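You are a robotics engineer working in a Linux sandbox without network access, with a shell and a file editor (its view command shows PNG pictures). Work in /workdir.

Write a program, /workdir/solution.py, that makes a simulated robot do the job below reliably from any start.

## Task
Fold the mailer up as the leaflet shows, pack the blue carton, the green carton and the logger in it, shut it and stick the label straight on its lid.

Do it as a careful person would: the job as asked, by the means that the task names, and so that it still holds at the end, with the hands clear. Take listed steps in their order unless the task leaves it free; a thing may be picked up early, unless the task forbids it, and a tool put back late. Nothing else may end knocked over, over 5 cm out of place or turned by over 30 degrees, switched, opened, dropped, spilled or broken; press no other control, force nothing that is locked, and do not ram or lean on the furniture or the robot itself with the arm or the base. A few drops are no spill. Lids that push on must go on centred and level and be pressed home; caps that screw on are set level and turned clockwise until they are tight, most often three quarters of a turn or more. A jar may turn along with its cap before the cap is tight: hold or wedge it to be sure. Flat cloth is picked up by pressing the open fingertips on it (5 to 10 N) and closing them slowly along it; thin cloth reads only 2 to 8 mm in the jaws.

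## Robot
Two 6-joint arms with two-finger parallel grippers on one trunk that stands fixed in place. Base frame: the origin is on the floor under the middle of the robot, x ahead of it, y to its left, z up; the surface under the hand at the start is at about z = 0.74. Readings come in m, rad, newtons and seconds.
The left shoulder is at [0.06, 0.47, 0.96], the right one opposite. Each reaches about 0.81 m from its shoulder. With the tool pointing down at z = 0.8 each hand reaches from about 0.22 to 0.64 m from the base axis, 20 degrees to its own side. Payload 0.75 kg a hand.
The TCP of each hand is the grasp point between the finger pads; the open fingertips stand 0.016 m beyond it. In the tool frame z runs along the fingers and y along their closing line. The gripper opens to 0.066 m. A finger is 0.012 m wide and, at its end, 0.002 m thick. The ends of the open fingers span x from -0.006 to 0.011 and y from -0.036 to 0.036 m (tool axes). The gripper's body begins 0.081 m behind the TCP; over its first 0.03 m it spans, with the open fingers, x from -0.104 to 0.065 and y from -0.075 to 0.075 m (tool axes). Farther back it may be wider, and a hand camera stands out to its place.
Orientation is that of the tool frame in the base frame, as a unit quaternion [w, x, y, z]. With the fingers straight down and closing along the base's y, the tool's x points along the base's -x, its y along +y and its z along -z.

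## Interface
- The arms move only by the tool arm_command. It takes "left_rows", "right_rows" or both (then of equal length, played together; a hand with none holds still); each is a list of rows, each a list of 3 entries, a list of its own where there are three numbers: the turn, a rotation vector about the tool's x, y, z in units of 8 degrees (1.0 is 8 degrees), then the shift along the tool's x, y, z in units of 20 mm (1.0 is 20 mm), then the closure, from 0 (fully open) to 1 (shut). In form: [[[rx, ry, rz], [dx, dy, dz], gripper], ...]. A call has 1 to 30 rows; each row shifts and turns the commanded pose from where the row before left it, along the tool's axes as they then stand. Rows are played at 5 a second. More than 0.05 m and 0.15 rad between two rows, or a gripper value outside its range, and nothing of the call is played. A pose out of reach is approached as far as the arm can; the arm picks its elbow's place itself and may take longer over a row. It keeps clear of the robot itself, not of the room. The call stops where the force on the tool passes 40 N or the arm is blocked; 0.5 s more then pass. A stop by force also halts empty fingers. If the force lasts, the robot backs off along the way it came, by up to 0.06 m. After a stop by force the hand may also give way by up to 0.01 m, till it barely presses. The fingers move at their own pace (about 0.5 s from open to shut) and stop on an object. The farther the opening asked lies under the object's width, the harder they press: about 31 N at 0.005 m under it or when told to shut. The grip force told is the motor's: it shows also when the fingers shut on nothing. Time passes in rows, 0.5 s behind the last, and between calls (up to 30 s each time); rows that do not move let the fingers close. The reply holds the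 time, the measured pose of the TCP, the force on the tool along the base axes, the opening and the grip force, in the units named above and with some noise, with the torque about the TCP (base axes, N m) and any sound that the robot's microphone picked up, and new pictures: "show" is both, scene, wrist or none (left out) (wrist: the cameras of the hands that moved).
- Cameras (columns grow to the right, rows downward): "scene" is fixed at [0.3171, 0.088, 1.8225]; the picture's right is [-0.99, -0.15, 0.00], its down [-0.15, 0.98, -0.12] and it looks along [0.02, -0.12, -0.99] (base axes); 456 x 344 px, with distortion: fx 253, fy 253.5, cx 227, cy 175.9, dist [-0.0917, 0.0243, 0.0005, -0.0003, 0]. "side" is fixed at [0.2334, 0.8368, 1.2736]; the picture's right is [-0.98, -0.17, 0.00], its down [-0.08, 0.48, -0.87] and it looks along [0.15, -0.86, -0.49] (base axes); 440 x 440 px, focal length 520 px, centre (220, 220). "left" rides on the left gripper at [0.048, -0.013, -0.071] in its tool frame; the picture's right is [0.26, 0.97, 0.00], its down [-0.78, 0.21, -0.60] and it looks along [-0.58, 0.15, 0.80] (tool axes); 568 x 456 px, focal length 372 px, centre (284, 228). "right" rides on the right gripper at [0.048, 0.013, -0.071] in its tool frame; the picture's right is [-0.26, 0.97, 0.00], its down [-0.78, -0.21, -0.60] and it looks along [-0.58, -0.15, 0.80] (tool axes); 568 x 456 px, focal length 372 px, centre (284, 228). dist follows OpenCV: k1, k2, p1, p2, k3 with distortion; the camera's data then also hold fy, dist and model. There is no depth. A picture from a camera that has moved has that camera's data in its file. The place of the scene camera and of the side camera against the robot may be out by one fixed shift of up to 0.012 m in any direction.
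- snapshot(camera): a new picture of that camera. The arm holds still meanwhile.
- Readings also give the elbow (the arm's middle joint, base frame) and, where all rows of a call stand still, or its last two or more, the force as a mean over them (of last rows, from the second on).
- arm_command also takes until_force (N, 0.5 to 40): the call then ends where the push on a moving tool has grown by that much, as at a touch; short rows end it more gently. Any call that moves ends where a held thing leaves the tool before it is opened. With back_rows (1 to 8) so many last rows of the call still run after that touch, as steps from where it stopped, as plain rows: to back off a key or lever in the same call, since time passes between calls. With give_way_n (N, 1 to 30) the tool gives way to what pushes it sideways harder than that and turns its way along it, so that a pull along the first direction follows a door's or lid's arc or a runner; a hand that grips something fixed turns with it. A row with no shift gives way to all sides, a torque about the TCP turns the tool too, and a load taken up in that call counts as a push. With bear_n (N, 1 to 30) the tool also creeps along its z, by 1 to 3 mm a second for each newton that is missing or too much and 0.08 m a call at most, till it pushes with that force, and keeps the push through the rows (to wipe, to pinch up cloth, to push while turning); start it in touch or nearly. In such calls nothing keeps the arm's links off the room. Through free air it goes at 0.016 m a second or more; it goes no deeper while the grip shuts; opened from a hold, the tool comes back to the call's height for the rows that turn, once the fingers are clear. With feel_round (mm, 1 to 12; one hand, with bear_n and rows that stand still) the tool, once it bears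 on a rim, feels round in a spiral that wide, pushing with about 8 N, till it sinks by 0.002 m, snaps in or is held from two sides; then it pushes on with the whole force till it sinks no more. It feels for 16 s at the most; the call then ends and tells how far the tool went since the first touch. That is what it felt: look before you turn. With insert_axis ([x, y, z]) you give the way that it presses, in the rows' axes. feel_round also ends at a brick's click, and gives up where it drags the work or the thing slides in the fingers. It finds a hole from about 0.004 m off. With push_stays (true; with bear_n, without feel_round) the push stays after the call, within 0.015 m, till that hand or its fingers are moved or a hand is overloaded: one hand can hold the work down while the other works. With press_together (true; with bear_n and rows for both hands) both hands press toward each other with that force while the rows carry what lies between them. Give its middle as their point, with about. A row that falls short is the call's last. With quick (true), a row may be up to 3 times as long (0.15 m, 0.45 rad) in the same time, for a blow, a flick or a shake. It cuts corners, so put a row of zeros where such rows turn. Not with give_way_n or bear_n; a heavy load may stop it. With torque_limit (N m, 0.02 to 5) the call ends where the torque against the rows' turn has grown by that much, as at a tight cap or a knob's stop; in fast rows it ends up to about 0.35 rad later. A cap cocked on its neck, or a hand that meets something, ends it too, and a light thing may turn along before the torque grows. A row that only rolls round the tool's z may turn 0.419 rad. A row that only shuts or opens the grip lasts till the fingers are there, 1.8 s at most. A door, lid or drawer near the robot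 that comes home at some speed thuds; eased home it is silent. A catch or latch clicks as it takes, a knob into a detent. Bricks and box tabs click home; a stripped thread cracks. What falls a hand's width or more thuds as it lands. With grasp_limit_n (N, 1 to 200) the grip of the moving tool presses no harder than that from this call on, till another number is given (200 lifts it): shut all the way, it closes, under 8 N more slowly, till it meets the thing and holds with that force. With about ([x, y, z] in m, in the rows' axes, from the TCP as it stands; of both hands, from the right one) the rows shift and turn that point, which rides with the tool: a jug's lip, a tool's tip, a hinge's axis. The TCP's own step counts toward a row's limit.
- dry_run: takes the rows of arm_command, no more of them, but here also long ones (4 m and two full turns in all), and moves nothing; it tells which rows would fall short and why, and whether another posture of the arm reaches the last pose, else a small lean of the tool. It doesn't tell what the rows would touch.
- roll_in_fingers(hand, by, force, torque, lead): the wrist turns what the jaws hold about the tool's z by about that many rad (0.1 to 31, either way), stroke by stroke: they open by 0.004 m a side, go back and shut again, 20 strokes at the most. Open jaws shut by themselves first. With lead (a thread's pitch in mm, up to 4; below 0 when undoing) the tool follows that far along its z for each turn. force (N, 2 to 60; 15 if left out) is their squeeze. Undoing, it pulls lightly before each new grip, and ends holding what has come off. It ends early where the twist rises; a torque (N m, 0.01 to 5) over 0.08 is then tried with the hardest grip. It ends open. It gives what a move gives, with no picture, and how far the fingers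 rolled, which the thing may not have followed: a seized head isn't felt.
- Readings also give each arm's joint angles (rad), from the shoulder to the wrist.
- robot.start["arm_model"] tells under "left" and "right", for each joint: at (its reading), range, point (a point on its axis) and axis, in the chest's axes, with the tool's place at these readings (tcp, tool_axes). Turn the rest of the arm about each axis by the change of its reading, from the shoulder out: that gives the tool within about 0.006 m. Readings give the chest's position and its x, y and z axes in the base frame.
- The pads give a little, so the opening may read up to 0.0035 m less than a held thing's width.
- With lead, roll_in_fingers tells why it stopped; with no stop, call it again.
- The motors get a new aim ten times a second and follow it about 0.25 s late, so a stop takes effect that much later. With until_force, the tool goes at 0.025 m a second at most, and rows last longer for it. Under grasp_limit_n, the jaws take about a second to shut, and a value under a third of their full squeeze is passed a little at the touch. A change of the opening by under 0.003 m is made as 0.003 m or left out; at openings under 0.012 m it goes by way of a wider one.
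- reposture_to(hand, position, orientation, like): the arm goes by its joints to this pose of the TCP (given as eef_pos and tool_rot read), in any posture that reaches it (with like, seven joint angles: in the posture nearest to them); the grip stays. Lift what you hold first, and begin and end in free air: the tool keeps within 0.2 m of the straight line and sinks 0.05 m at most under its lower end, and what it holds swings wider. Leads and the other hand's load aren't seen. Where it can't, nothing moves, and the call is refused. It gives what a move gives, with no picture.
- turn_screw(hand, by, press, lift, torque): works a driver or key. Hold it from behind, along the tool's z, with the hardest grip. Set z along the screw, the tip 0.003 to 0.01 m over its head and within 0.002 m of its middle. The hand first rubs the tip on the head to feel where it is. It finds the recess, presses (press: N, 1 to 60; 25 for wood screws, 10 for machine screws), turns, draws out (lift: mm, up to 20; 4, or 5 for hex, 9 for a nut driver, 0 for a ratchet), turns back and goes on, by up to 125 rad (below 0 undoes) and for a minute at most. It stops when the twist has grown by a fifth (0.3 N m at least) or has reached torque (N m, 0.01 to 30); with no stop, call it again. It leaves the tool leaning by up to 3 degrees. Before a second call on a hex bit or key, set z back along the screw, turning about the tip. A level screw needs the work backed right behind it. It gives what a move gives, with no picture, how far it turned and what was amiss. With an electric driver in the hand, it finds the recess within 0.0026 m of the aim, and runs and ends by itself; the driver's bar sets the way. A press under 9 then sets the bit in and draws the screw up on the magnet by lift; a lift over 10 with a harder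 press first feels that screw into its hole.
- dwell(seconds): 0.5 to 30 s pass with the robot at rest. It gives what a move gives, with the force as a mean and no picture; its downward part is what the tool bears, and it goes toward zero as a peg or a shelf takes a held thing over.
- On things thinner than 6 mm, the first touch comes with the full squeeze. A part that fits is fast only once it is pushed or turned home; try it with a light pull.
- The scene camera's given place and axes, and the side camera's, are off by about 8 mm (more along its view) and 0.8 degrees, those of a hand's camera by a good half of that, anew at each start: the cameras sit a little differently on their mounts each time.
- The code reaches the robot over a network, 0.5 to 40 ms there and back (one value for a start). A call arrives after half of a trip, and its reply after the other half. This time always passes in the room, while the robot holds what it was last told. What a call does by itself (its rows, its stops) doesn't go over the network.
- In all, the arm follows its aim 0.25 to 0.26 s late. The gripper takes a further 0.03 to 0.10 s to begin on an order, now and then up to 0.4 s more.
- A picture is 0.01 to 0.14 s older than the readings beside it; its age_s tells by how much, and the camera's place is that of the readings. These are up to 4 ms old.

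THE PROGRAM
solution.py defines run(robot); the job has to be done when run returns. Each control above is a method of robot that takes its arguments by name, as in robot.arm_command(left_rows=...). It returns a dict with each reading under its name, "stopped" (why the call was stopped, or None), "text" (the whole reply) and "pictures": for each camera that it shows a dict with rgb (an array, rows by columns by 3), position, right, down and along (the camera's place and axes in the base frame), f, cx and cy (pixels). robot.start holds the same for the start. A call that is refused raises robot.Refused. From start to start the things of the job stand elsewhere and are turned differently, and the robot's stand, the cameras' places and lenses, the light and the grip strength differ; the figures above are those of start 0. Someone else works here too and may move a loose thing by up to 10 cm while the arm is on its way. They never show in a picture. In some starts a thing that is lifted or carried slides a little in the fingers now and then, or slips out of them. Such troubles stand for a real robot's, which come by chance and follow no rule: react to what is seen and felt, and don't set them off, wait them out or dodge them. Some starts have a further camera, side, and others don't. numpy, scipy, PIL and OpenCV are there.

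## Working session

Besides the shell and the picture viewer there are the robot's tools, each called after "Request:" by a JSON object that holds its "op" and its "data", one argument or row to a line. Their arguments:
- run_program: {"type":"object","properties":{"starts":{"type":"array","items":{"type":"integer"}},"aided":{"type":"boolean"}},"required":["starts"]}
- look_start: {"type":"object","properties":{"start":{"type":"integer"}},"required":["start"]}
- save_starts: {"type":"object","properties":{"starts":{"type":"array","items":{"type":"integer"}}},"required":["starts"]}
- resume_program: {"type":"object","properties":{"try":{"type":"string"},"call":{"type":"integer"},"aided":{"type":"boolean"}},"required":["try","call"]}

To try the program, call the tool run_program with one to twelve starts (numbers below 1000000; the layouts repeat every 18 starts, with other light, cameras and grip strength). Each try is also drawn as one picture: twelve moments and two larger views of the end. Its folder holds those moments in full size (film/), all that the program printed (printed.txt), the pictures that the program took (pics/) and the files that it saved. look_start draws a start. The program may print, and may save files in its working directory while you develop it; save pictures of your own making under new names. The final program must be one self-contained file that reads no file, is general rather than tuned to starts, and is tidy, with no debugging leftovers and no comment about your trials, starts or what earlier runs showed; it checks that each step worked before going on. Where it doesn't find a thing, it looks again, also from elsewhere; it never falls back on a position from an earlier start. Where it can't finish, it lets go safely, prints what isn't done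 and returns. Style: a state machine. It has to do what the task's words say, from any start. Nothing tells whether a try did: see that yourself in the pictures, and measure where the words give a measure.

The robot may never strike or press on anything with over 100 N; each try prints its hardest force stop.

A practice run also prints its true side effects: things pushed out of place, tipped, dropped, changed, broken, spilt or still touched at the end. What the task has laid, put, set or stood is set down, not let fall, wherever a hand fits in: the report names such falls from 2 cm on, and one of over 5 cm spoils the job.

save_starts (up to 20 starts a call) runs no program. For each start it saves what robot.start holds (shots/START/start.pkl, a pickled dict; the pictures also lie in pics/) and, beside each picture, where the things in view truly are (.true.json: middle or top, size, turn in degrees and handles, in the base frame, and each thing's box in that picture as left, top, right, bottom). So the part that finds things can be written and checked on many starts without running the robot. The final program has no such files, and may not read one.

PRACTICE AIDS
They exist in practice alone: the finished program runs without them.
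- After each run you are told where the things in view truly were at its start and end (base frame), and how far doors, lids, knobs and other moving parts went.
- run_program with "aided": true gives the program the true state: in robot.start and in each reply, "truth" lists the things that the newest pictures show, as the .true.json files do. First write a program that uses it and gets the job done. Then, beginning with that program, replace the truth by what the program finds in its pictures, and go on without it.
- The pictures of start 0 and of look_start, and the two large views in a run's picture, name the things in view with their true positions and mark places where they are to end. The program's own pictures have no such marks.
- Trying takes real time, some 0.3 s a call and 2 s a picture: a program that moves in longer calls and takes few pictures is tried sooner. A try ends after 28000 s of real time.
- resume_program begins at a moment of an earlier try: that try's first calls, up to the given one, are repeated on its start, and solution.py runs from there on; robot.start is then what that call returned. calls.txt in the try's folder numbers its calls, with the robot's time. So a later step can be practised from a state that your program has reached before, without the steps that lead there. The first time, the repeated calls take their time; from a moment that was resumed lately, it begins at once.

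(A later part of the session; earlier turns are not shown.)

Request:
{"op": "run_program", "data": {
  "starts": [96,97,98,99,100,101,102,103,104,105,106,107]
}}

```text
start 96: the program ran to its end; ended at 1154 s after 632 calls; force stops 1, the hardest at 40 N; side effects: none; picture: runs/102_start96/film.png
truly, at the start (base frame, m): mailer middle [0.331, 0.071, 0.741], turned -90.0 degrees; blue carton middle [0.397, 0.484, 0.763], turned 32.0 degrees; mailer inside top [0.335, 0.071, 0.743], turned -90.0 degrees; green carton middle [0.436, 0.42, 0.758], turned 32.0 degrees; logger middle [0.474, 0.359, 0.757], turned 32.0 degrees; label middle [0.39, -0.273, 0.815], turned -80.0 degrees; sample board middle [0.436, 0.42, 0.744], turned 32.0 degrees; mailer left inner wall middle [0.332, 0.256, 0.741], turned to 0.0 degrees (shut 90.0, open 0.0); mailer left wall top middle [0.331, 0.226, 0.741], turned to 0.0 degrees (shut 90.0, open 0.0); mailer left back ear middle [0.411, 0.187, 0.741], turned to 0.0 degrees (shut 90.0, open 0.0); mailer left outer wall middle [0.331, 0.195, 0.741], turned to -0.0 degrees (shut 90.0, open 0.0); mailer right front ear middle [0.25, -0.044, 0.741], turned to -0.0 degrees (shut 90.0, open 0.0); mailer right outer wall middle [0.33, -0.052, 0.741], turned to -0.0 degrees (shut 90.0, open 0.0); mailer left lid wing middle [0.493, 0.175, 0.741], turned to 0.0 degrees (shut 90.0, open 0.0); mailer right wall top middle [0.33, -0.083, 0.741], turned to 0.0 degrees (shut 90.0, open 0.0); mailer front wall middle [0.249, 0.072, 0.741], turned to -0.0 degrees (shut 90.0, open 0.0)
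truly, at the end (base frame, m): mailer middle [0.449, 0.067, 0.741], turned -98.0 degrees; blue carton middle [0.458, 0.123, 0.758], turned 171.0 degrees; mailer inside top [0.453, 0.066, 0.743], turned -98.0 degrees; green carton middle [0.442, 0.014, 0.753], turned -8.0 degrees; logger middle [0.448, 0.065, 0.752], turned -8.0 degrees; label middle [0.39, -0.273, 0.815], turned -80.0 degrees; mailer tuck flap middle [0.392, 0.075, 0.852], turned to 41.6 degrees (shut 90.0, open 0.0); label feeder middle [0.427, -0.266, 0.777], turned -80.0 degrees; mailer left lid wing middle [0.458, 0.152, 0.81], turned to 87.8 degrees (shut 90.0, open 0.0); mailer left front ear middle [0.432, 0.163, 0.767], turned to 89.5 degrees (shut 90.0, open 0.0); mailer front wall middle [0.396, 0.074, 0.769], turned to 91.0 degrees (shut 90.0, open 0.0); mailer left wall top middle [0.462, 0.159, 0.797], turned to 80.1 degrees (shut 90.0, open 0.0); mailer lid middle [0.458, 0.066, 0.826], turned to 54.7 degrees (shut 90.0, open 0.0); mailer left inner wall middle [0.462, 0.155, 0.771], turned to 99.0 degrees (shut 90.0, open 0.0); mailer left outer wall middle [0.463, 0.162, 0.769], turned to 89.6 degrees (shut 90.0, open 0.0); mailer right lid wing middle [0.435, -0.017, 0.81], turned to 87.8 degrees (shut 90.0, open 0.0)
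truly, parts that move: mailer left inner wall turns from 90 (shut) to 0 (open) degrees: 0 at the start, -0.2 to 111.7 on the way, 99 at the end; mailer left wall top turns from 90 (shut) to 0 (open) degrees: 0 at the start, 0 to 98.1 on the way, 80.1 at the end; mailer left back ear turns from 90 (shut) to 0 (open) degrees: 0 at the start, -1.4 to 133 on the way, 89.5 at the end; mailer left outer wall turns from 90 (shut) to 0 (open) degrees: -0 at the start, -0.2 to 90.5 on the way, 89.6 at the end; mailer right front ear turns from 90 (shut) to 0 (open) degrees: -0 at the start, -0 to 138.3 on the way, 89.5 at the end; mailer right outer wall turns from 90 (shut) to 0 (open) degrees: -0 at the start, -1.3 to 90.5 on the way, 89.6 at the end; mailer left lid wing turns from 90 (shut) to 0 (open) degrees: 0 at the start, -0.2 to 144.1 on the way, 87.8 at the end; mailer right wall top turns from 90 (shut) to 0 (open) degrees: 0 at the start, -4.6 to 98.4 on the way, 80.4 at the end
moving the mailer: a move was stopped
pry the front wall: attempt 2
shut the lid: attempt 2
shut the lid: attempt 3
shut the lid: attempt 4
could not shut the lid: it did not work in 4 attempts
not done: shut the lid; stick the label on; smooth the label

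start 97: the program ran to its end; ended at 1182 s after 664 calls; force stops 1, the hardest at 40 N; side effects: none; picture: runs/102_start97/film.png
truly, at the start (base frame, m): mailer middle [0.339, -0.003, 0.741], turned -82.0 degrees; blue carton middle [0.424, 0.422, 0.763], turned -21.0 degrees; mailer inside top [0.343, -0.003, 0.743], turned -82.0 degrees; green carton middle [0.397, 0.352, 0.758], turned -21.0 degrees; logger middle [0.372, 0.285, 0.757], turned -21.0 degrees; label middle [0.378, -0.356, 0.815], turned -75.0 degrees; mailer right outer wall middle [0.356, -0.125, 0.741], turned to -0.0 degrees (shut 90.0, open 0.0); mailer right wall top middle [0.361, -0.156, 0.741], turned to 0.0 degrees (shut 90.0, open 0.0); mailer right front ear middle [0.276, -0.13, 0.741], turned to -0.0 degrees (shut 90.0, open 0.0); mailer right back ear middle [0.435, -0.106, 0.741], turned to 0.0 degrees (shut 90.0, open 0.0); mailer front wall middle [0.258, -0.015, 0.741], turned to 0.0 degrees (shut 90.0, open 0.0); mailer back wall middle [0.419, 0.009, 0.741], turned to -0.0 degrees (shut 90.0, open 0.0); mailer right inner wall middle [0.365, -0.186, 0.741], turned to 0.0 degrees (shut 90.0, open 0.0); mailer right lid wing middle [0.514, -0.083, 0.741], turned to 0.0 degrees (shut 90.0, open 0.0); mailer lid middle [0.498, 0.02, 0.741], turned to -0.0 degrees (shut 90.0, open 0.0); mailer left outer wall middle [0.321, 0.119, 0.741], turned to -0.0 degrees (shut 90.0, open 0.0)
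truly, at the end (base frame, m): mailer middle [0.399, 0.08, 0.741], turned -70.0 degrees; blue carton middle [0.381, 0.131, 0.758], turned -161.0 degrees; mailer inside top [0.403, 0.081, 0.743], turned -70.0 degrees; green carton middle [0.416, 0.031, 0.753], turned -161.0 degrees; logger middle [0.4, 0.079, 0.752], turned -160.0 degrees; label middle [0.41, 0.062, 0.797], turned -71.0 degrees; mailer left wall top middle [0.368, 0.167, 0.797], turned to 81.1 degrees (shut 90.0, open 0.0); mailer left front ear middle [0.339, 0.157, 0.768], turned to 89.5 degrees (shut 90.0, open 0.0); mailer left outer wall middle [0.367, 0.17, 0.769], turned to 89.6 degrees (shut 90.0, open 0.0); mailer left lid wing middle [0.371, 0.16, 0.774], turned to 88.9 degrees (shut 90.0, open 0.0); mailer left inner wall middle [0.369, 0.164, 0.771], turned to 98.0 degrees (shut 90.0, open 0.0); mailer left back ear middle [0.396, 0.177, 0.767], turned to 89.5 degrees (shut 90.0, open 0.0); mailer front wall middle [0.348, 0.062, 0.769], turned to 89.3 degrees (shut 90.0, open 0.0); mailer tuck flap middle [0.351, 0.063, 0.768], turned to 88.1 degrees (shut 90.0, open 0.0); mailer lid middle [0.4, 0.08, 0.794], turned to 91.4 degrees (shut 90.0, open 0.0); label feeder middle [0.414, -0.346, 0.777], turned -75.0 degrees
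truly, parts that move: mailer right outer wall turns from 90 (shut) to 0 (open) degrees: -0 at the start, -0.2 to 90.4 on the way, 89.6 at the end; mailer right wall top turns from 90 (shut) to 0 (open) degrees: 0 at the start, 0 to 98.8 on the way, 80.4 at the end; mailer right front ear turns from 90 (shut) to 0 (open) degrees: -0 at the start, -0 to 135.1 on the way, 89.5 at the end; mailer right back ear turns from 90 (shut) to 0 (open) degrees: 0 at the start, -1.4 to 134.4 on the way, 89.5 at the end; mailer front wall turns from 90 (shut) to 0 (open) degrees: 0 at the start, 0 to 127.7 on the way, 89.3 at the end; mailer back wall turns from 90 (shut) to 0 (open) degrees: -0 at the start, -0.1 to 91.3 on the way, 91.1 at the end; mailer right inner wall turns from 90 (shut) to 0 (open) degrees: 0 at the start, 0 to 111.9 on the way, 98.7 at the end; mailer right lid wing turns from 90 (shut) to 0 (open) degrees: 0 at the start, 0 to 146.3 on the way, 88.9 at the end
moving the mailer: a move was stopped
pack the green carton: the green carton is not between the fingers
pack the green carton: attempt 2
the mailer is folded, packed, shut and labelled

start 98: the program ran to its end; ended at 1183 s after 661 calls; force stops 0; side effects: none; picture: runs/102_start98/film.png
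truly, at the start (base frame, m): mailer middle [0.273, 0.053, 0.741], turned -121.0 degrees; blue carton middle [0.412, 0.4, 0.763], turned -69.0 degrees; mailer inside top [0.277, 0.051, 0.743], turned -121.0 degrees; green carton middle [0.342, 0.373, 0.758], turned -69.0 degrees; logger middle [0.275, 0.347, 0.757], turned -69.0 degrees; label middle [0.293, -0.31, 0.815], turned -89.0 degrees; sample board middle [0.342, 0.373, 0.744], turned -69.0 degrees; mailer back wall middle [0.343, 0.01, 0.741], turned to -0.0 degrees (shut 90.0, open 0.0); mailer right back ear middle [0.282, -0.088, 0.741], turned to 0.0 degrees (shut 90.0, open 0.0); mailer right outer wall middle [0.209, -0.053, 0.741], turned to -0.0 degrees (shut 90.0, open 0.0); mailer front wall middle [0.204, 0.095, 0.741], turned to 0.0 degrees (shut 90.0, open 0.0); mailer right wall top middle [0.193, -0.079, 0.741], turned to 0.0 degrees (shut 90.0, open 0.0); mailer lid middle [0.412, -0.031, 0.741], turned to -0.0 degrees (shut 90.0, open 0.0); mailer right lid wing middle [0.358, -0.121, 0.741], turned to 0.0 degrees (shut 90.0, open 0.0); mailer right inner wall middle [0.178, -0.105, 0.741], turned to 0.0 degrees (shut 90.0, open 0.0); mailer left back ear middle [0.402, 0.11, 0.741], turned to 0.0 degrees (shut 90.0, open 0.0)
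truly, at the end (base frame, m): mailer middle [0.393, 0.074, 0.741], turned -68.0 degrees; blue carton middle [0.374, 0.126, 0.758], turned -158.0 degrees; mailer inside top [0.397, 0.075, 0.743], turned -68.0 degrees; green carton middle [0.415, 0.027, 0.753], turned -158.0 degrees; logger middle [0.394, 0.073, 0.752], turned -158.0 degrees; label middle [0.403, 0.055, 0.796], turned -68.0 degrees; label feeder middle [0.331, -0.309, 0.777], turned -89.0 degrees; mailer left wall top middle [0.358, 0.159, 0.797], turned to 80.0 degrees (shut 90.0, open 0.0); mailer left front ear middle [0.33, 0.148, 0.768], turned to 89.5 degrees (shut 90.0, open 0.0); mailer left outer wall middle [0.357, 0.162, 0.769], turned to 89.6 degrees (shut 90.0, open 0.0); mailer left lid wing middle [0.362, 0.152, 0.774], turned to 88.9 degrees (shut 90.0, open 0.0); mailer left inner wall middle [0.36, 0.156, 0.771], turned to 99.1 degrees (shut 90.0, open 0.0); mailer left back ear middle [0.386, 0.171, 0.767], turned to 89.5 degrees (shut 90.0, open 0.0); sample board middle [0.342, 0.373, 0.744], turned -69.0 degrees; mailer front wall middle [0.343, 0.053, 0.769], turned to 89.4 degrees (shut 90.0, open 0.0); mailer tuck flap middle [0.346, 0.054, 0.768], turned to 88.0 degrees (shut 90.0, open 0.0)
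truly, parts that move: mailer back wall turns from 90 (shut) to 0 (open) degrees: -0 at the start, -0 to 91.1 on the way, 91 at the end; mailer right back ear turns from 90 (shut) to 0 (open) degrees: 0 at the start, -0.9 to 133.6 on the way, 89.5 at the end; mailer right outer wall turns from 90 (shut) to 0 (open) degrees: -0 at the start, -0.2 to 90.5 on the way, 89.6 at the end; mailer front wall turns from 90 (shut) to 0 (open) degrees: 0 at the start, 0 to 135.9 on the way, 89.4 at the end; mailer right wall top turns from 90 (shut) to 0 (open) degrees: 0 at the start, 0 to 98.5 on the way, 80.5 at the end; mailer lid turns from 90 (shut) to 0 (open) degrees: -0 at the start, -24.2 to 91.5 on the way, 91.5 at the end; mailer right lid wing turns from 90 (shut) to 0 (open) degrees: 0 at the start, -1.2 to 145 on the way, 88.9 at the end; mailer right inner wall turns from 90 (shut) to 0 (open) degrees: 0 at the start, 0 to 110.7 on the way, 98.7 at the end
pry the front wall: attempt 2
the mailer is folded, packed, shut and labelled

start 99: the program ran to its end; ended at 1133 s after 632 calls; force stops 0; side effects: none; picture: runs/102_start99/film.png
truly, at the start (base frame, m): mailer middle [0.372, 0.025, 0.741], turned -102.0 degrees; blue carton middle [0.514, 0.404, 0.763], turned -105.0 degrees; mailer inside top [0.376, 0.024, 0.743], turned -102.0 degrees; green carton middle [0.442, 0.423, 0.758], turned -105.0 degrees; logger middle [0.372, 0.442, 0.757], turned -105.0 degrees; label middle [0.361, -0.253, 0.815], turned -118.0 degrees; sample board middle [0.442, 0.423, 0.744], turned -105.0 degrees; mailer left inner wall middle [0.411, 0.206, 0.741], turned to 0.0 degrees (shut 90.0, open 0.0); mailer front wall middle [0.293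, 0.042, 0.741], turned to 0.0 degrees (shut 90.0, open 0.0); mailer right front ear middle [0.27, -0.072, 0.741], turned to -0.0 degrees (shut 90.0, open 0.0); mailer left wall top middle [0.405, 0.176, 0.741], turned to 0.0 degrees (shut 90.0, open 0.0); mailer right outer wall middle [0.347, -0.096, 0.741], turned to -0.0 degrees (shut 90.0, open 0.0); mailer left front ear middle [0.318, 0.155, 0.741], turned to -0.0 degrees (shut 90.0, open 0.0); mailer right wall top middle [0.34, -0.126, 0.741], turned to 0.0 degrees (shut 90.0, open 0.0); mailer left outer wall middle [0.398, 0.146, 0.741], turned to -0.0 degrees (shut 90.0, open 0.0); mailer right inner wall middle [0.334, -0.155, 0.741], turned to 0.0 degrees (shut 90.0, open 0.0)
truly, at the end (base frame, m): mailer middle [0.401, 0.069, 0.741], turned -71.0 degrees; blue carton middle [0.384, 0.124, 0.758], turned -162.0 degrees; mailer inside top [0.405, 0.07, 0.743], turned -71.0 degrees; green carton middle [0.421, 0.021, 0.753], turned -161.0 degrees; logger middle [0.402, 0.068, 0.752], turned -161.0 degrees; label middle [0.41, 0.053, 0.796], turned -71.0 degrees; mailer left wall top middle [0.371, 0.157, 0.797], turned to 83.1 degrees (shut 90.0, open 0.0); mailer left front ear middle [0.342, 0.146, 0.768], turned to 89.5 degrees (shut 90.0, open 0.0); mailer left outer wall middle [0.37, 0.16, 0.769], turned to 89.5 degrees (shut 90.0, open 0.0); mailer left lid wing middle [0.374, 0.149, 0.774], turned to 88.9 degrees (shut 90.0, open 0.0); mailer left inner wall middle [0.372, 0.153, 0.77], turned to 96.1 degrees (shut 90.0, open 0.0); label feeder middle [0.395, -0.271, 0.777], turned -118.0 degrees; mailer left back ear middle [0.399, 0.166, 0.767], turned to 89.5 degrees (shut 90.0, open 0.0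); mailer front wall middle [0.349, 0.051, 0.769], turned to 89.3 degrees (shut 90.0, open 0.0); mailer tuck flap middle [0.352, 0.052, 0.768], turned to 88.0 degrees (shut 90.0, open 0.0); mailer lid middle [0.401, 0.069, 0.794], turned to 91.5 degrees (shut 90.0, open 0.0)
truly, parts that move: mailer left inner wall turns from 90 (shut) to 0 (open) degrees: 0 at the start, -0.1 to 111.7 on the way, 96.1 at the end; mailer front wall turns from 90 (shut) to 0 (open) degrees: 0 at the start, 0 to 117.8 on the way, 89.3 at the end; mailer right front ear turns from 90 (shut) to 0 (open) degrees: -0 at the start, -0 to 135.4 on the way, 89.5 at the end; mailer left wall top turns from 90 (shut) to 0 (open) degrees: 0 at the start, -5.1 to 92.8 on the way, 83.1 at the end; mailer right outer wall turns from 90 (shut) to 0 (open) degrees: -0 at the start, -0.2 to 90.5 on the way, 89.6 at the end; mailer left front ear turns from 90 (shut) to 0 (open) degrees: -0 at the start, -0 to 133.2 on the way, 89.5 at the end; mailer right wall top turns from 90 (shut) to 0 (open) degrees: 0 at the start, 0 to 98.8 on the way, 79.8 at the end; mailer left outer wall turns from 90 (shut) to 0 (open) degrees: -0 at the start, -1.6 to 90.5 on the way, 89.5 at the end
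the mailer is folded, packed, shut and labelled

start 100: the program ran to its end; ended at 1170 s after 649 calls; force stops 0; side effects: none; picture: runs/102_start100/film.png
truly, at the start (base frame, m): mailer middle [0.258, 0.022, 0.741], turned -75.0 degrees; blue carton middle [0.256, 0.35, 0.763], turned 116.0 degrees; mailer inside top [0.262, 0.023, 0.743], turned -75.0 degrees; green carton middle [0.324, 0.382, 0.758], turned 116.0 degrees; logger middle [0.389, 0.413, 0.757], turned 116.0 degrees; label middle [0.335, -0.298, 0.815], turned -75.0 degrees; mailer back wall middle [0.337, 0.044, 0.741], turned to -0.0 degrees (shut 90.0, open 0.0); mailer front wall middle [0.18, 0.001, 0.741], turned to 0.0 degrees (shut 90.0, open 0.0); mailer right outer wall middle [0.29, -0.097, 0.741], turned to -0.0 degrees (shut 90.0, open 0.0); mailer right back ear middle [0.366, -0.069, 0.741], turned to 0.0 degrees (shut 90.0, open 0.0); mailer lid middle [0.414, 0.065, 0.741], turned to -0.0 degrees (shut 90.0, open 0.0); mailer left back ear middle [0.305, 0.155, 0.741], turned to 0.0 degrees (shut 90.0, open 0.0); mailer left outer wall middle [0.226, 0.142, 0.741], turned to -0.0 degrees (shut 90.0, open 0.0); mailer right wall top middle [0.299, -0.127, 0.741], turned to 0.0 degrees (shut 90.0, open 0.0); mailer right front ear middle [0.211, -0.111, 0.741], turned to -0.0 degrees (shut 90.0, open 0.0); mailer left wall top middle [0.218, 0.171, 0.741], turned to 0.0 degrees (shut 90.0, open 0.0)
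truly, at the end (base frame, m): mailer middle [0.398, 0.071, 0.741], turned -70.0 degrees; blue carton middle [0.379, 0.125, 0.758], turned 18.0 degrees; mailer inside top [0.401, 0.073, 0.743], turned -70.0 degrees; green carton middle [0.417, 0.021, 0.753], turned 21.0 degrees; logger middle [0.4, 0.07, 0.752], turned 20.0 degrees; label middle [0.406, 0.055, 0.797], turned -70.0 degrees; mailer left wall top middle [0.367, 0.159, 0.797], turned to 81.5 degrees (shut 90.0, open 0.0); mailer left front ear middle [0.338, 0.148, 0.768], turned to 89.5 degrees (shut 90.0, open 0.0); label feeder middle [0.372, -0.288, 0.777], turned -75.0 degrees; mailer left outer wall middle [0.365, 0.162, 0.769], turned to 89.5 degrees (shut 90.0, open 0.0); mailer left lid wing middle [0.37, 0.151, 0.774], turned to 88.9 degrees (shut 90.0, open 0.0); mailer left inner wall middle [0.368, 0.155, 0.771], turned to 97.7 degrees (shut 90.0, open 0.0); sample board middle [0.324, 0.382, 0.744], turned 116.0 degrees; mailer left back ear middle [0.395, 0.169, 0.767], turned to 89.5 degrees (shut 90.0, open 0.0); mailer front wall middle [0.347, 0.053, 0.769], turned to 89.3 degrees (shut 90.0, open 0.0); mailer tuck flap middle [0.349, 0.054, 0.768], turned to 88.0 degrees (shut 90.0, open 0.0)
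truly, parts that move: mailer back wall turns from 90 (shut) to 0 (open) degrees: -0 at the start, -0.1 to 91.3 on the way, 91 at the end; mailer front wall turns from 90 (shut) to 0 (open) degrees: 0 at the start, 0 to 126.3 on the way, 89.3 at the end; mailer right outer wall turns from 90 (shut) to 0 (open) degrees: -0 at the start, -1.7 to 90.4 on the way, 89.6 at the end; mailer right back ear turns from 90 (shut) to 0 (open) degrees: 0 at the start, -0.7 to 135.1 on the way, 89.5 at the end; mailer lid turns from 90 (shut) to 0 (open) degrees: -0 at the start, -25.3 to 91.5 on the way, 91.5 at the end; mailer left back ear turns from 90 (shut) to 0 (open) degrees: 0 at the start, -0.9 to 132.4 on the way, 89.5 at the end; mailer left outer wall turns from 90 (shut) to 0 (open) degrees: -0 at the start, -0.2 to 90.5 on the way, 89.5 at the end; mailer right wall top turns from 90 (shut) to 0 (open) degrees: 0 at the start, -5.1 to 98.6 on the way, 80.5 at the end
the mailer is folded, packed, shut and labelled

start 101: the program ran to its end; ended at 1162 s after 637 calls; force stops 0; side effects: none; picture: runs/102_start101/film.png
truly, at the start (base frame, m): mailer middle [0.32, -0.01, 0.741], turned -107.0 degrees; blue carton middle [0.381, 0.427, 0.763], turned -19.0 degrees; mailer inside top [0.324, -0.011, 0.743], turned -107.0 degrees; green carton middle [0.357, 0.356, 0.758], turned -19.0 degrees; logger middle [0.333, 0.288, 0.757], turned -19.0 degrees; label middle [0.404, -0.357, 0.815], turned -81.0 degrees; sample board middle [0.357, 0.356, 0.744], turned -19.0 degrees; mailer left inner wall middle [0.374, 0.167, 0.741], turned to 0.0 degrees (shut 90.0, open 0.0); mailer front wall middle [0.242, 0.014, 0.741], turned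 to 0.0 degrees (shut 90.0, open 0.0); mailer right outer wall middle [0.284, -0.128, 0.741], turned to -0.0 degrees (shut 90.0, open 0.0); mailer right front ear middle [0.209, -0.098, 0.741], turned to -0.0 degrees (shut 90.0, open 0.0); mailer back wall middle [0.398, -0.034, 0.741], turned to -0.0 degrees (shut 90.0, open 0.0); mailer right wall top middle [0.275, -0.158, 0.741], turned to 0.0 degrees (shut 90.0, open 0.0); mailer left wall top middle [0.365, 0.138, 0.741], turned to 0.0 degrees (shut 90.0, open 0.0); mailer right back ear middle [0.363, -0.144, 0.741], turned to 0.0 degrees (shut 90.0, open 0.0); mailer left outer wall middle [0.356, 0.108, 0.741], turned to -0.0 degrees (shut 90.0, open 0.0)
truly, at the end (base frame, m): mailer middle [0.467, 0.079, 0.741], turned -96.0 degrees; blue carton middle [0.472, 0.139, 0.758], turned 173.0 degrees; mailer inside top [0.471, 0.078, 0.743], turned -96.0 degrees; green carton middle [0.465, 0.029, 0.753], turned 175.0 degrees; logger middle [0.466, 0.08, 0.752], turned 175.0 degrees; label middle [0.404, -0.357, 0.815], turned -81.0 degrees; mailer tuck flap middle [0.411, 0.085, 0.847], turned to 51.8 degrees (shut 90.0, open 0.0); sample board middle [0.357, 0.356, 0.744], turned -19.0 degrees; mailer front wall middle [0.414, 0.085, 0.769], turned to 90.9 degrees (shut 90.0, open 0.0); mailer left lid wing middle [0.474, 0.164, 0.81], turned to 87.8 degrees (shut 90.0, open 0.0); mailer left front ear middle [0.448, 0.174, 0.767], turned to 89.5 degrees (shut 90.0, open 0.0); mailer left wall top middle [0.478, 0.171, 0.797], turned to 80.9 degrees (shut 90.0, open 0.0); label feeder middle [0.441, -0.351, 0.777], turned -81.0 degrees; mailer lid middle [0.477, 0.078, 0.826], turned to 55.0 degrees (shut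 90.0, open 0.0); mailer left inner wall middle [0.477, 0.167, 0.771], turned to 98.2 degrees (shut 90.0, open 0.0); mailer left outer wall middle [0.478, 0.174, 0.769], turned to 89.6 degrees (shut 90.0, open 0.0)
truly, parts that move: mailer left inner wall turns from 90 (shut) to 0 (open) degrees: 0 at the start, -0.1 to 110.4 on the way, 98.2 at the end; mailer front wall turns from 90 (shut) to 0 (open) degrees: 0 at the start, 0 to 129.9 on the way, 90.9 at the end; mailer right outer wall turns from 90 (shut) to 0 (open) degrees: -0 at the start, -0.2 to 90.5 on the way, 89.6 at the end; mailer right front ear turns from 90 (shut) to 0 (open) degrees: -0 at the start, -0 to 138.6 on the way, 89.5 at the end; mailer back wall turns from 90 (shut) to 0 (open) degrees: -0 at the start, -0 to 89.4 on the way, 89.3 at the end; mailer right wall top turns from 90 (shut) to 0 (open) degrees: 0 at the start, 0 to 98.6 on the way, 80.6 at the end; mailer left wall top turns from 90 (shut) to 0 (open) degrees: 0 at the start, -5 to 98.3 on the way, 80.9 at the end; mailer right back ear turns from 90 (shut) to 0 (open) degrees: 0 at the start, -1.3 to 132.5 on the way, 89.5 at the end
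shut the lid: attempt 2
shut the lid: attempt 3
shut the lid: attempt 4
could not shut the lid: it did not work in 4 attempts
not done: shut the lid; stick the label on; smooth the label

start 102: the program ran to its end; ended at 1118 s after 613 calls; force stops 0; side effects: none; picture: runs/102_start102/film.png
truly, at the start (base frame, m): mailer middle [0.333, 0.111, 0.741], turned -89.0 degrees; blue carton middle [0.468, 0.421, 0.763], turned -97.0 degrees; mailer inside top [0.337, 0.111, 0.743], turned -89.0 degrees; green carton middle [0.394, 0.43, 0.758], turned -97.0 degrees; logger middle [0.322, 0.439, 0.757], turned -97.0 degrees; label middle [0.388, -0.255, 0.815], turned -101.0 degrees; mailer right front ear middle [0.255, -0.006, 0.741], turned to -0.0 degrees (shut 90.0, open 0.0); mailer front wall middle [0.252, 0.11, 0.741], turned to -0.0 degrees (shut 90.0, open 0.0); mailer right outer wall middle [0.335, -0.012, 0.741], turned to -0.0 degrees (shut 90.0, open 0.0); mailer right wall top middle [0.336, -0.043, 0.741], turned to 0.0 degrees (shut 90.0, open 0.0); mailer right inner wall middle [0.336, -0.073, 0.741], turned to 0.0 degrees (shut 90.0, open 0.0); mailer right back ear middle [0.415, -0.003, 0.741], turned to 0.0 degrees (shut 90.0, open 0.0); mailer back wall middle [0.415, 0.113, 0.741], turned to -0.0 degrees (shut 90.0, open 0.0); mailer left front ear middle [0.251, 0.226, 0.741], turned to -0.0 degrees (shut 90.0, open 0.0); mailer left outer wall middle [0.331, 0.235, 0.741], turned to -0.0 degrees (shut 90.0, open 0.0); sample board middle [0.394, 0.43, 0.744], turned -97.0 degrees
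truly, at the end (base frame, m): mailer middle [0.398, 0.07, 0.741], turned -71.0 degrees; blue carton middle [0.384, 0.122, 0.758], turned -161.0 degrees; mailer inside top [0.402, 0.071, 0.743], turned -71.0 degrees; green carton middle [0.414, 0.021, 0.753], turned -162.0 degrees; logger middle [0.4, 0.068, 0.752], turned -161.0 degrees; label middle [0.407, 0.05, 0.796], turned -71.0 degrees; mailer left wall top middle [0.368, 0.158, 0.797], turned to 79.9 degrees (shut 90.0, open 0.0); mailer left front ear middle [0.339, 0.148, 0.768], turned to 89.5 degrees (shut 90.0, open 0.0); mailer left outer wall middle [0.367, 0.161, 0.769], turned to 89.6 degrees (shut 90.0, open 0.0); mailer left lid wing middle [0.371, 0.15, 0.774], turned to 88.9 degrees (shut 90.0, open 0.0); mailer left inner wall middle [0.369, 0.154, 0.771], turned to 99.2 degrees (shut 90.0, open 0.0); mailer left back ear middle [0.396, 0.167, 0.767], turned to 89.5 degrees (shut 90.0, open 0.0); mailer front wall middle [0.347, 0.052, 0.769], turned to 89.3 degrees (shut 90.0, open 0.0); mailer tuck flap middle [0.35, 0.053, 0.768], turned to 88.1 degrees (shut 90.0, open 0.0); label feeder middle [0.425, -0.263, 0.777], turned -101.0 degrees; mailer lid middle [0.399, 0.07, 0.794], turned to 91.4 degrees (shut 90.0, open 0.0)
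truly, parts that move: mailer right front ear turns from 90 (shut) to 0 (open) degrees: -0 at the start, -0 to 138.8 on the way, 89.5 at the end; mailer front wall turns from 90 (shut) to 0 (open) degrees: -0 at the start, -0 to 130.5 on the way, 89.3 at the end; mailer right outer wall turns from 90 (shut) to 0 (open) degrees: -0 at the start, -0.2 to 90.5 on the way, 89.6 at the end; mailer right wall top turns from 90 (shut) to 0 (open) degrees: 0 at the start, 0 to 98.6 on the way, 80.4 at the end; mailer right inner wall turns from 90 (shut) to 0 (open) degrees: 0 at the start, -0.1 to 110.8 on the way, 98.8 at the end; mailer right back ear turns from 90 (shut) to 0 (open) degrees: 0 at the start, -1.2 to 138.2 on the way, 89.5 at the end; mailer back wall turns from 90 (shut) to 0 (open) degrees: -0 at the start, -0.1 to 91.3 on the way, 91.1 at the end; mailer left front ear turns from 90 (shut) to 0 (open) degrees: -0 at the start, -0 to 139.3 on the way, 89.5 at the end
the mailer is folded, packed, shut and labelled

start 103: the program ran to its end; ended at 863 s after 451 calls; force stops 0; side effects: wj mailer right front ear is still touched; wj mailer lid is still touched; wj mailer left dust is still touched; wj mailer right inner is still touched; picture: runs/102_start103/film.png
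truly, at the start (base frame, m): mailer middle [0.385, 0.016, 0.741], turned -56.0 degrees; blue carton middle [0.476, 0.333, 0.763], turned -105.0 degrees; mailer inside top [0.388, 0.018, 0.743], turned -56.0 degrees; green carton middle [0.404, 0.353, 0.758], turned -105.0 degrees; logger middle [0.334, 0.372, 0.757], turned -105.0 degrees; label middle [0.353, -0.304, 0.815], turned -97.0 degrees; mailer front wall middle [0.317, -0.029, 0.741], turned to 0.0 degrees (shut 90.0, open 0.0); sample board middle [0.404, 0.353, 0.744], turned -105.0 degrees; mailer left front ear middle [0.254, 0.068, 0.741], turned to -0.0 degrees (shut 90.0, open 0.0); mailer right front ear middle [0.383, -0.125, 0.741], turned to -0.0 degrees (shut 90.0, open 0.0); mailer left outer wall middle [0.316, 0.119, 0.741], turned to -0.0 degrees (shut 90.0, open 0.0); mailer right outer wall middle [0.453, -0.087, 0.741], turned to -0.0 degrees (shut 90.0, open 0.0); mailer left wall top middle [0.299, 0.144, 0.741], turned to 0.0 degrees (shut 90.0, open 0.0); mailer right wall top middle [0.471, -0.112, 0.741], turned to 0.0 degrees (shut 90.0, open 0.0); mailer back wall middle [0.453, 0.061, 0.741], turned to -0.0 degrees (shut 90.0, open 0.0); mailer left inner wall middle [0.282, 0.169, 0.741], turned to 0.0 degrees (shut 90.0, open 0.0)
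truly, at the end (base frame, m): mailer middle [0.237, -0.166, 0.938], turned 155.0 degrees; blue carton middle [0.476, 0.333, 0.763], turned -105.0 degrees; mailer inside top [0.235, -0.163, 0.937], turned 155.0 degrees; green carton middle [0.404, 0.353, 0.758], turned -105.0 degrees; logger middle [0.334, 0.372, 0.757], turned -105.0 degrees; label middle [0.353, -0.304, 0.815], turned -97.0 degrees; mailer right front ear middle [0.193, -0.23, 1.016], turned to 131.9 degrees (shut 90.0, open 0.0); mailer right lid wing middle [0.122, -0.155, 1.004], turned to -1.5 degrees (shut 90.0, open 0.0); mailer right wall top middle [0.144, -0.153, 1.036], turned to 1.5 degrees (shut 90.0, open 0.0); mailer right inner wall middle [0.114, -0.156, 1.032], turned to 16.4 degrees (shut 90.0, open 0.0); mailer right outer wall middle [0.174, -0.151, 1.03], turned to 59.3 degrees (shut 90.0, open 0.0); mailer tuck flap middle [0.136, -0.244, 0.912], turned to 10.9 degrees (shut 90.0, open 0.0); mailer front wall middle [0.237, -0.245, 0.953], turned to 14.8 degrees (shut 90.0, open 0.0); mailer right back ear middle [0.176, -0.125, 1.008], turned to 88.1 degrees (shut 90.0, open 0.0); mailer lid middle [0.161, -0.172, 0.909], turned to 58.7 degrees (shut 90.0, open 0.0); mailer back wall middle [0.207, -0.119, 0.917], turned to 91.5 degrees (shut 90.0, open 0.0)
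truly, parts that move: mailer front wall turns from 90 (shut) to 0 (open) degrees: 0 at the start, 0 to 131 on the way, 14.8 at the end; mailer left front ear turns from 90 (shut) to 0 (open) degrees: -0 at the start, -0 to 137.8 on the way, 80 at the end; mailer right front ear turns from 90 (shut) to 0 (open) degrees: -0 at the start, -0 to 137.3 on the way, 131.9 at the end; mailer left outer wall turns from 90 (shut) to 0 (open) degrees: -0 at the start, -1.6 to 90.5 on the way, 51.6 at the end; mailer right outer wall turns from 90 (shut) to 0 (open) degrees: -0 at the start, -0.2 to 84.1 on the way, 59.3 at the end; mailer left wall top turns from 90 (shut) to 0 (open) degrees: 0 at the start, -5 to 73 on the way, 37.7 at the end; mailer right wall top turns from 90 (shut) to 0 (open) degrees: 0 at the start, -1.2 to 7.8 on the way, 1.5 at the end; mailer back wall turns from 90 (shut) to 0 (open) degrees: -0 at the start, -0.1 to 91.5 on the way, 91.5 at the end
roll the left inner wall in: attempt 2
roll the left inner wall in: attempt 3
roll the left inner wall in: attempt 4
could not roll the left inner wall in: the mailer does not look as it should
not done: roll the left inner wall in; lock the left side wall; roll the right inner wall in; lock the right side wall; pack the blue carton; pack the green carton; pack the logger; fold the left wing in; fold the right wing in; bend the tuck flap; shut the lid; stick the label on; smooth the label

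start 104: the program ran to its end; ended at 1170 s after 656 calls; force stops 0; side effects: none; picture: runs/102_start104/film.png
truly, at the start (base frame, m): mailer middle [0.339, 0.022, 0.741], turned -69.0 degrees; blue carton middle [0.332, 0.457, 0.763], turned 11.0 degrees; mailer inside top [0.342, 0.024, 0.743], turned -69.0 degrees; green carton middle [0.346, 0.384, 0.758], turned 11.0 degrees; logger middle [0.36, 0.313, 0.757], turned 11.0 degrees; label middle [0.392, -0.294, 0.815], turned -119.0 degrees; mailer front wall middle [0.263, -0.007, 0.741], turned to 0.0 degrees (shut 90.0, open 0.0); mailer right front ear middle [0.305, -0.115, 0.741], turned to -0.0 degrees (shut 90.0, open 0.0); sample board middle [0.346, 0.384, 0.744], turned 11.0 degrees; mailer right outer wall middle [0.382, -0.093, 0.741], turned to -0.0 degrees (shut 90.0, open 0.0); mailer left front ear middle [0.223, 0.102, 0.741], turned to -0.0 degrees (shut 90.0, open 0.0); mailer back wall middle [0.415, 0.051, 0.741], turned to -0.0 degrees (shut 90.0, open 0.0); mailer left outer wall middle [0.295, 0.138, 0.741], turned to -0.0 degrees (shut 90.0, open 0.0); mailer right wall top middle [0.393, -0.122, 0.741], turned to 0.0 degrees (shut 90.0, open 0.0); mailer right back ear middle [0.455, -0.058, 0.741], turned to 0.0 degrees (shut 90.0, open 0.0); mailer left wall top middle [0.284, 0.167, 0.741], turned to 0.0 degrees (shut 90.0, open 0.0)
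truly, at the end (base frame, m): mailer middle [0.4, 0.07, 0.741], turned -71.0 degrees; blue carton middle [0.384, 0.126, 0.758], turned -163.0 degrees; mailer inside top [0.403, 0.072, 0.743], turned -71.0 degrees; green carton middle [0.417, 0.023, 0.753], turned -161.0 degrees; logger middle [0.402, 0.072, 0.752], turned -161.0 degrees; label middle [0.392, -0.294, 0.815], turned -119.0 degrees; mailer left wall top middle [0.37, 0.158, 0.797], turned to 80.3 degrees (shut 90.0, open 0.0); mailer left front ear middle [0.34, 0.148, 0.768], turned to 89.5 degrees (shut 90.0, open 0.0); mailer left outer wall middle [0.369, 0.161, 0.769], turned to 89.6 degrees (shut 90.0, open 0.0); mailer left lid wing middle [0.372, 0.151, 0.774], turned to 88.9 degrees (shut 90.0, open 0.0); mailer left inner wall middle [0.371, 0.154, 0.771], turned to 98.8 degrees (shut 90.0, open 0.0); mailer left back ear middle [0.398, 0.168, 0.767], turned to 89.5 degrees (shut 90.0, open 0.0); mailer front wall middle [0.348, 0.053, 0.769], turned to 89.1 degrees (shut 90.0, open 0.0); sample board middle [0.346, 0.384, 0.744], turned 11.0 degrees; mailer tuck flap middle [0.351, 0.054, 0.768], turned to 88.3 degrees (shut 90.0, open 0.0); mailer lid middle [0.4, 0.07, 0.794], turned to 91.2 degrees (shut 90.0, open 0.0)
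truly, parts that move: mailer front wall turns from 90 (shut) to 0 (open) degrees: 0 at the start, 0 to 133.4 on the way, 89.1 at the end; mailer right front ear turns from 90 (shut) to 0 (open) degrees: -0 at the start, -0 to 138.8 on the way, 89.5 at the end; mailer right outer wall turns from 90 (shut) to 0 (open) degrees: -0 at the start, -0.2 to 90.5 on the way, 89.6 at the end; mailer left front ear turns from 90 (shut) to 0 (open) degrees: -0 at the start, -0 to 139.6 on the way, 89.5 at the end; mailer back wall turns from 90 (shut) to 0 (open) degrees: -0 at the start, -0 to 89.4 on the way, 89.2 at the end; mailer left outer wall turns from 90 (shut) to 0 (open) degrees: -0 at the start, -1.7 to 90.4 on the way, 89.6 at the end; mailer right wall top turns from 90 (shut) to 0 (open) degrees: 0 at the start, 0 to 98.3 on the way, 80.4 at the end; mailer right back ear turns from 90 (shut) to 0 (open) degrees: 0 at the start, -0.8 to 133.8 on the way, 89.5 at the end
stick the label on: the label is not seen from close by
stick the label on: attempt 2
stick the label on: the label is not seen from close by
stick the label on: attempt 3
stick the label on: the label is not seen from close by
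stick the label on: attempt 4
stick the label on: the label is not seen from close by
stick the label on: attempt 5
stick the label on: the label is not seen from close by
could not stick the label on: it did not work in 5 attempts
not done: stick the label on; smooth the label

start 105: the program ran to its end; ended at 1176 s after 660 calls; force stops 1, the hardest at 40 N; side effects: none; picture: runs/102_start105/film.png
truly, at the start (base frame, m): mailer middle [0.28, -0.017, 0.741], turned -74.0 degrees; blue carton middle [0.365, 0.426, 0.763], turned -43.0 degrees; mailer inside top [0.284, -0.016, 0.743], turned -74.0 degrees; green carton middle [0.314, 0.371, 0.758], turned -43.0 degrees; logger middle [0.265, 0.319, 0.757], turned -43.0 degrees; label middle [0.3, -0.357, 0.815], turned -89.0 degrees; sample board middle [0.314, 0.371, 0.744], turned -43.0 degrees; mailer back wall middle [0.359, 0.005, 0.741], turned to -0.0 degrees (shut 90.0, open 0.0); mailer front wall middle [0.202, -0.039, 0.741], turned to 0.0 degrees (shut 90.0, open 0.0); mailer left outer wall middle [0.247, 0.102, 0.741], turned to -0.0 degrees (shut 90.0, open 0.0); mailer left back ear middle [0.326, 0.116, 0.741], turned to 0.0 degrees (shut 90.0, open 0.0); mailer right outer wall middle [0.314, -0.136, 0.741], turned to -0.0 degrees (shut 90.0, open 0.0); mailer left front ear middle [0.171, 0.073, 0.741], turned to -0.0 degrees (shut 90.0, open 0.0); mailer left wall top middle [0.238, 0.132, 0.741], turned to 0.0 degrees (shut 90.0, open 0.0); mailer right back ear middle [0.389, -0.107, 0.741], turned to 0.0 degrees (shut 90.0, open 0.0); mailer lid middle [0.436, 0.027, 0.741], turned to -0.0 degrees (shut 90.0, open 0.0)
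truly, at the end (base frame, m): mailer middle [0.402, 0.071, 0.741], turned -72.0 degrees; blue carton middle [0.388, 0.125, 0.758], turned -163.0 degrees; mailer inside top [0.406, 0.072, 0.743], turned -72.0 degrees; green carton middle [0.421, 0.023, 0.753], turned -162.0 degrees; logger middle [0.406, 0.07, 0.752], turned -162.0 degrees; label middle [0.41, 0.053, 0.796], turned -72.0 degrees; mailer left wall top middle [0.374, 0.159, 0.797], turned to 80.0 degrees (shut 90.0, open 0.0); mailer left front ear middle [0.344, 0.15, 0.768], turned to 89.5 degrees (shut 90.0, open 0.0); label feeder middle [0.338, -0.356, 0.777], turned -89.0 degrees; mailer left outer wall middle [0.373, 0.162, 0.769], turned to 89.6 degrees (shut 90.0, open 0.0); mailer left lid wing middle [0.377, 0.152, 0.774], turned to 88.9 degrees (shut 90.0, open 0.0); mailer left inner wall middle [0.375, 0.156, 0.771], turned to 99.1 degrees (shut 90.0, open 0.0); sample board middle [0.314, 0.371, 0.744], turned -43.0 degrees; mailer left back ear middle [0.402, 0.168, 0.767], turned to 89.5 degrees (shut 90.0, open 0.0); mailer front wall middle [0.351, 0.054, 0.769], turned to 89.4 degrees (shut 90.0, open 0.0); mailer tuck flap middle [0.354, 0.055, 0.768], turned to 88.0 degrees (shut 90.0, open 0.0)
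truly, parts that move: mailer back wall turns from 90 (shut) to 0 (open) degrees: -0 at the start, -0 to 91 on the way, 91 at the end; mailer front wall turns from 90 (shut) to 0 (open) degrees: 0 at the start, 0 to 131.6 on the way, 89.4 at the end; mailer left outer wall turns from 90 (shut) to 0 (open) degrees: -0 at the start, -1.6 to 90.5 on the way, 89.6 at the end; mailer left back ear turns from 90 (shut) to 0 (open) degrees: 0 at the start, -1 to 133.4 on the way, 89.5 at the end; mailer right outer wall turns from 90 (shut) to 0 (open) degrees: -0 at the start, -0.2 to 90.5 on the way, 89.6 at the end; mailer left front ear turns from 90 (shut) to 0 (open) degrees: -0 at the start, -0 to 137.7 on the way, 89.5 at the end; mailer left wall top turns from 90 (shut) to 0 (open) degrees: 0 at the start, -5 to 98.2 on the way, 80 at the end; mailer right back ear turns from 90 (shut) to 0 (open) degrees: 0 at the start, -1 to 134.1 on the way, 89.5 at the end
moving the mailer: a move was stopped
the mailer is folded, packed, shut and labelled

start 106: the program ran to its end; ended at 1193 s after 663 calls; force stops 1, the hardest at 55 N; side effects: none; picture: runs/102_start106/film.png
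truly, at the start (base frame, m): mailer middle [0.319, -0.009, 0.741], turned -102.0 degrees; blue carton middle [0.329, 0.358, 0.763], turned 71.0 degrees; mailer inside top [0.323, -0.009, 0.743], turned -102.0 degrees; green carton middle [0.4, 0.334, 0.758], turned 71.0 degrees; logger middle [0.468, 0.311, 0.757], turned 71.0 degrees; label middle [0.363, -0.378, 0.815], turned -87.0 degrees; mailer right back ear middle [0.373, -0.139, 0.741], turned to 0.0 degrees (shut 90.0, open 0.0); mailer right outer wall middle [0.293, -0.129, 0.741], turned to -0.0 degrees (shut 90.0, open 0.0); mailer right wall top middle [0.286, -0.159, 0.741], turned to 0.0 degrees (shut 90.0, open 0.0); mailer back wall middle [0.399, -0.026, 0.741], turned to -0.0 degrees (shut 90.0, open 0.0); mailer right inner wall middle [0.28, -0.189, 0.741], turned to 0.0 degrees (shut 90.0, open 0.0); mailer right lid wing middle [0.455, -0.145, 0.741], turned to 0.0 degrees (shut 90.0, open 0.0); mailer right front ear middle [0.216, -0.105, 0.741], turned to -0.0 degrees (shut 90.0, open 0.0); mailer lid middle [0.477, -0.043, 0.741], turned to -0.0 degrees (shut 90.0, open 0.0); mailer front wall middle [0.24, 0.009, 0.741], turned to 0.0 degrees (shut 90.0, open 0.0); sample board middle [0.4, 0.334, 0.744], turned 71.0 degrees
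truly, at the end (base frame, m): mailer middle [0.402, 0.068, 0.741], turned -71.0 degrees; blue carton middle [0.386, 0.12, 0.758], turned 19.0 degrees; mailer inside top [0.406, 0.069, 0.743], turned -71.0 degrees; green carton middle [0.421, 0.019, 0.753], turned 19.0 degrees; logger middle [0.405, 0.067, 0.752], turned 19.0 degrees; label middle [0.41, 0.051, 0.797], turned -72.0 degrees; mailer left wall top middle [0.371, 0.155, 0.797], turned to 80.6 degrees (shut 90.0, open 0.0); mailer left front ear middle [0.343, 0.145, 0.768], turned to 89.5 degrees (shut 90.0, open 0.0); mailer left outer wall middle [0.37, 0.158, 0.769], turned to 89.6 degrees (shut 90.0, open 0.0); mailer left lid wing middle [0.375, 0.148, 0.774], turned to 88.9 degrees (shut 90.0, open 0.0); mailer left inner wall middle [0.373, 0.152, 0.771], turned to 98.5 degrees (shut 90.0, open 0.0); mailer left back ear middle [0.4, 0.165, 0.767], turned to 89.5 degrees (shut 90.0, open 0.0); mailer front wall middle [0.351, 0.05, 0.769], turned to 89.3 degrees (shut 90.0, open 0.0); mailer tuck flap middle [0.354, 0.051, 0.768], turned to 88.0 degrees (shut 90.0, open 0.0); mailer lid middle [0.403, 0.068, 0.794], turned to 91.5 degrees (shut 90.0, open 0.0); label feeder middle [0.4, -0.376, 0.777], turned -87.0 degrees
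truly, parts that move: mailer right back ear turns from 90 (shut) to 0 (open) degrees: 0 at the start, -1.4 to 133.8 on the way, 89.5 at the end; mailer right outer wall turns from 90 (shut) to 0 (open) degrees: -0 at the start, -0.2 to 90.4 on the way, 89.6 at the end; mailer right wall top turns from 90 (shut) to 0 (open) degrees: 0 at the start, 0 to 98.5 on the way, 80.1 at the end; mailer back wall turns from 90 (shut) to 0 (open) degrees: -0 at the start, -0.2 to 91.2 on the way, 91 at the end; mailer right inner wall turns from 90 (shut) to 0 (open) degrees: 0 at the start, 0 to 112.2 on the way, 99.1 at the end; mailer right lid wing turns from 90 (shut) to 0 (open) degrees: 0 at the start, -0.8 to 145.8 on the way, 88.9 at the end; mailer right front ear turns from 90 (shut) to 0 (open) degrees: -0 at the start, -0.2 to 140 on the way, 89.5 at the end; mailer lid turns from 90 (shut) to 0 (open) degrees: -0 at the start, -22.8 to 91.5 on the way, 91.5 at the end
pack the green carton: a move was stopped
pack the green carton: attempt 2
the mailer is folded, packed, shut and labelled

start 107: the program ran to its end; ended at 954 s after 498 calls; force stops 0; side effects: wj logger is still touched; picture: runs/102_start107/film.png
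truly, at the start (base frame, m): mailer middle [0.34, 0.048, 0.741], turned -90.0 degrees; blue carton middle [0.439, 0.474, 0.763], turned -26.0 degrees; mailer inside top [0.344, 0.048, 0.743], turned -90.0 degrees; green carton middle [0.406, 0.407, 0.758], turned -26.0 degrees; logger middle [0.374, 0.342, 0.757], turned -26.0 degrees; label middle [0.359, -0.316, 0.815], turned -83.0 degrees; mailer front wall middle [0.258, 0.048, 0.741], turned to -0.0 degrees (shut 90.0, open 0.0); mailer right front ear middle [0.26, -0.068, 0.741], turned to -0.0 degrees (shut 90.0, open 0.0); mailer right outer wall middle [0.34, -0.075, 0.741], turned to -0.0 degrees (shut 90.0, open 0.0); mailer right wall top middle [0.34, -0.106, 0.741], turned to 0.0 degrees (shut 90.0, open 0.0); mailer back wall middle [0.421, 0.049, 0.741], turned to -0.0 degrees (shut 90.0, open 0.0); mailer right back ear middle [0.42, -0.067, 0.741], turned to 0.0 degrees (shut 90.0, open 0.0); mailer right inner wall middle [0.34, -0.136, 0.741], turned to 0.0 degrees (shut 90.0, open 0.0); mailer left front ear middle [0.259, 0.164, 0.741], turned to -0.0 degrees (shut 90.0, open 0.0); mailer left outer wall middle [0.339, 0.172, 0.741], turned to -0.0 degrees (shut 90.0, open 0.0); mailer left wall top middle [0.339, 0.203, 0.741], turned to 0.0 degrees (shut 90.0, open 0.0)
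truly, at the end (base frame, m): mailer middle [0.44, 0.05, 0.741], turned -91.0 degrees; blue carton middle [0.441, 0.104, 0.758], turned 179.0 degrees; mailer inside top [0.444, 0.05, 0.743], turned -91.0 degrees; green carton middle [0.439, 0.0, 0.753], turned 180.0 degrees; logger middle [0.192, 0.253, 0.993], turned -74.0 degrees; label middle [0.359, -0.316, 0.815], turned -83.0 degrees; label feeder middle [0.396, -0.311, 0.777], turned -83.0 degrees; mailer left front ear middle [0.41, 0.143, 0.768], turned to 89.5 degrees (shut 90.0, open 0.0); mailer left wall top middle [0.441, 0.143, 0.797], turned to 80.1 degrees (shut 90.0, open 0.0); mailer front wall middle [0.386, 0.051, 0.769], turned to 89.5 degrees (shut 90.0, open 0.0); mailer left outer wall middle [0.441, 0.147, 0.769], turned to 89.6 degrees (shut 90.0, open 0.0); mailer left inner wall middle [0.441, 0.139, 0.771], turned to 99.1 degrees (shut 90.0, open 0.0); mailer left lid wing middle [0.496, 0.154, 0.85], turned to 0.4 degrees (shut 90.0, open 0.0); mailer tuck flap middle [0.491, 0.05, 0.925], turned to 13.5 degrees (shut 90.0, open 0.0); sample board middle [0.406, 0.407, 0.744], turned -26.0 degrees; mailer right front ear middle [0.408, -0.042, 0.768], turned to 89.5 degrees (shut 90.0, open 0.0)
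truly, parts that move: mailer front wall turns from 90 (shut) to 0 (open) degrees: -0 at the start, -0 to 134.7 on the way, 89.5 at the end; mailer right front ear turns from 90 (shut) to 0 (open) degrees: -0 at the start, -1 to 136.1 on the way, 89.5 at the end; mailer right outer wall turns from 90 (shut) to 0 (open) degrees: -0 at the start, -0.2 to 90.4 on the way, 89.6 at the end; mailer right wall top turns from 90 (shut) to 0 (open) degrees: 0 at the start, 0 to 98.5 on the way, 80.5 at the end; mailer back wall turns from 90 (shut) to 0 (open) degrees: -0 at the start, -0.1 to 89.5 on the way, 89.5 at the end; mailer right back ear turns from 90 (shut) to 0 (open) degrees: 0 at the start, -1.4 to 134.3 on the way, 89.5 at the end; mailer right inner wall turns from 90 (shut) to 0 (open) degrees: 0 at the start, 0 to 111.4 on the way, 98.6 at the end; mailer left front ear turns from 90 (shut) to 0 (open) degrees: -0 at the start, -1 to 140.7 on the way, 89.5 at the end
pack the logger: the logger is not between the fingers
pack the logger: attempt 2
pack the logger: the left hand cannot reach [0.655 0.528 0.976]
pack the logger: attempt 3
pack the logger: the left hand cannot reach [0.655 0.528 0.976]
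pack the logger: attempt 4
pack the logger: the left hand cannot reach [0.655 0.528 0.976]
pack the logger: attempt 5
pack the logger: the left hand cannot reach [0.655 0.528 0.976]
could not pack the logger: it did not work in 5 attempts
not done: pack the logger; fold the left wing in; fold the right wing in; bend the tuck flap; shut the lid; stick the label on; smooth the label
```

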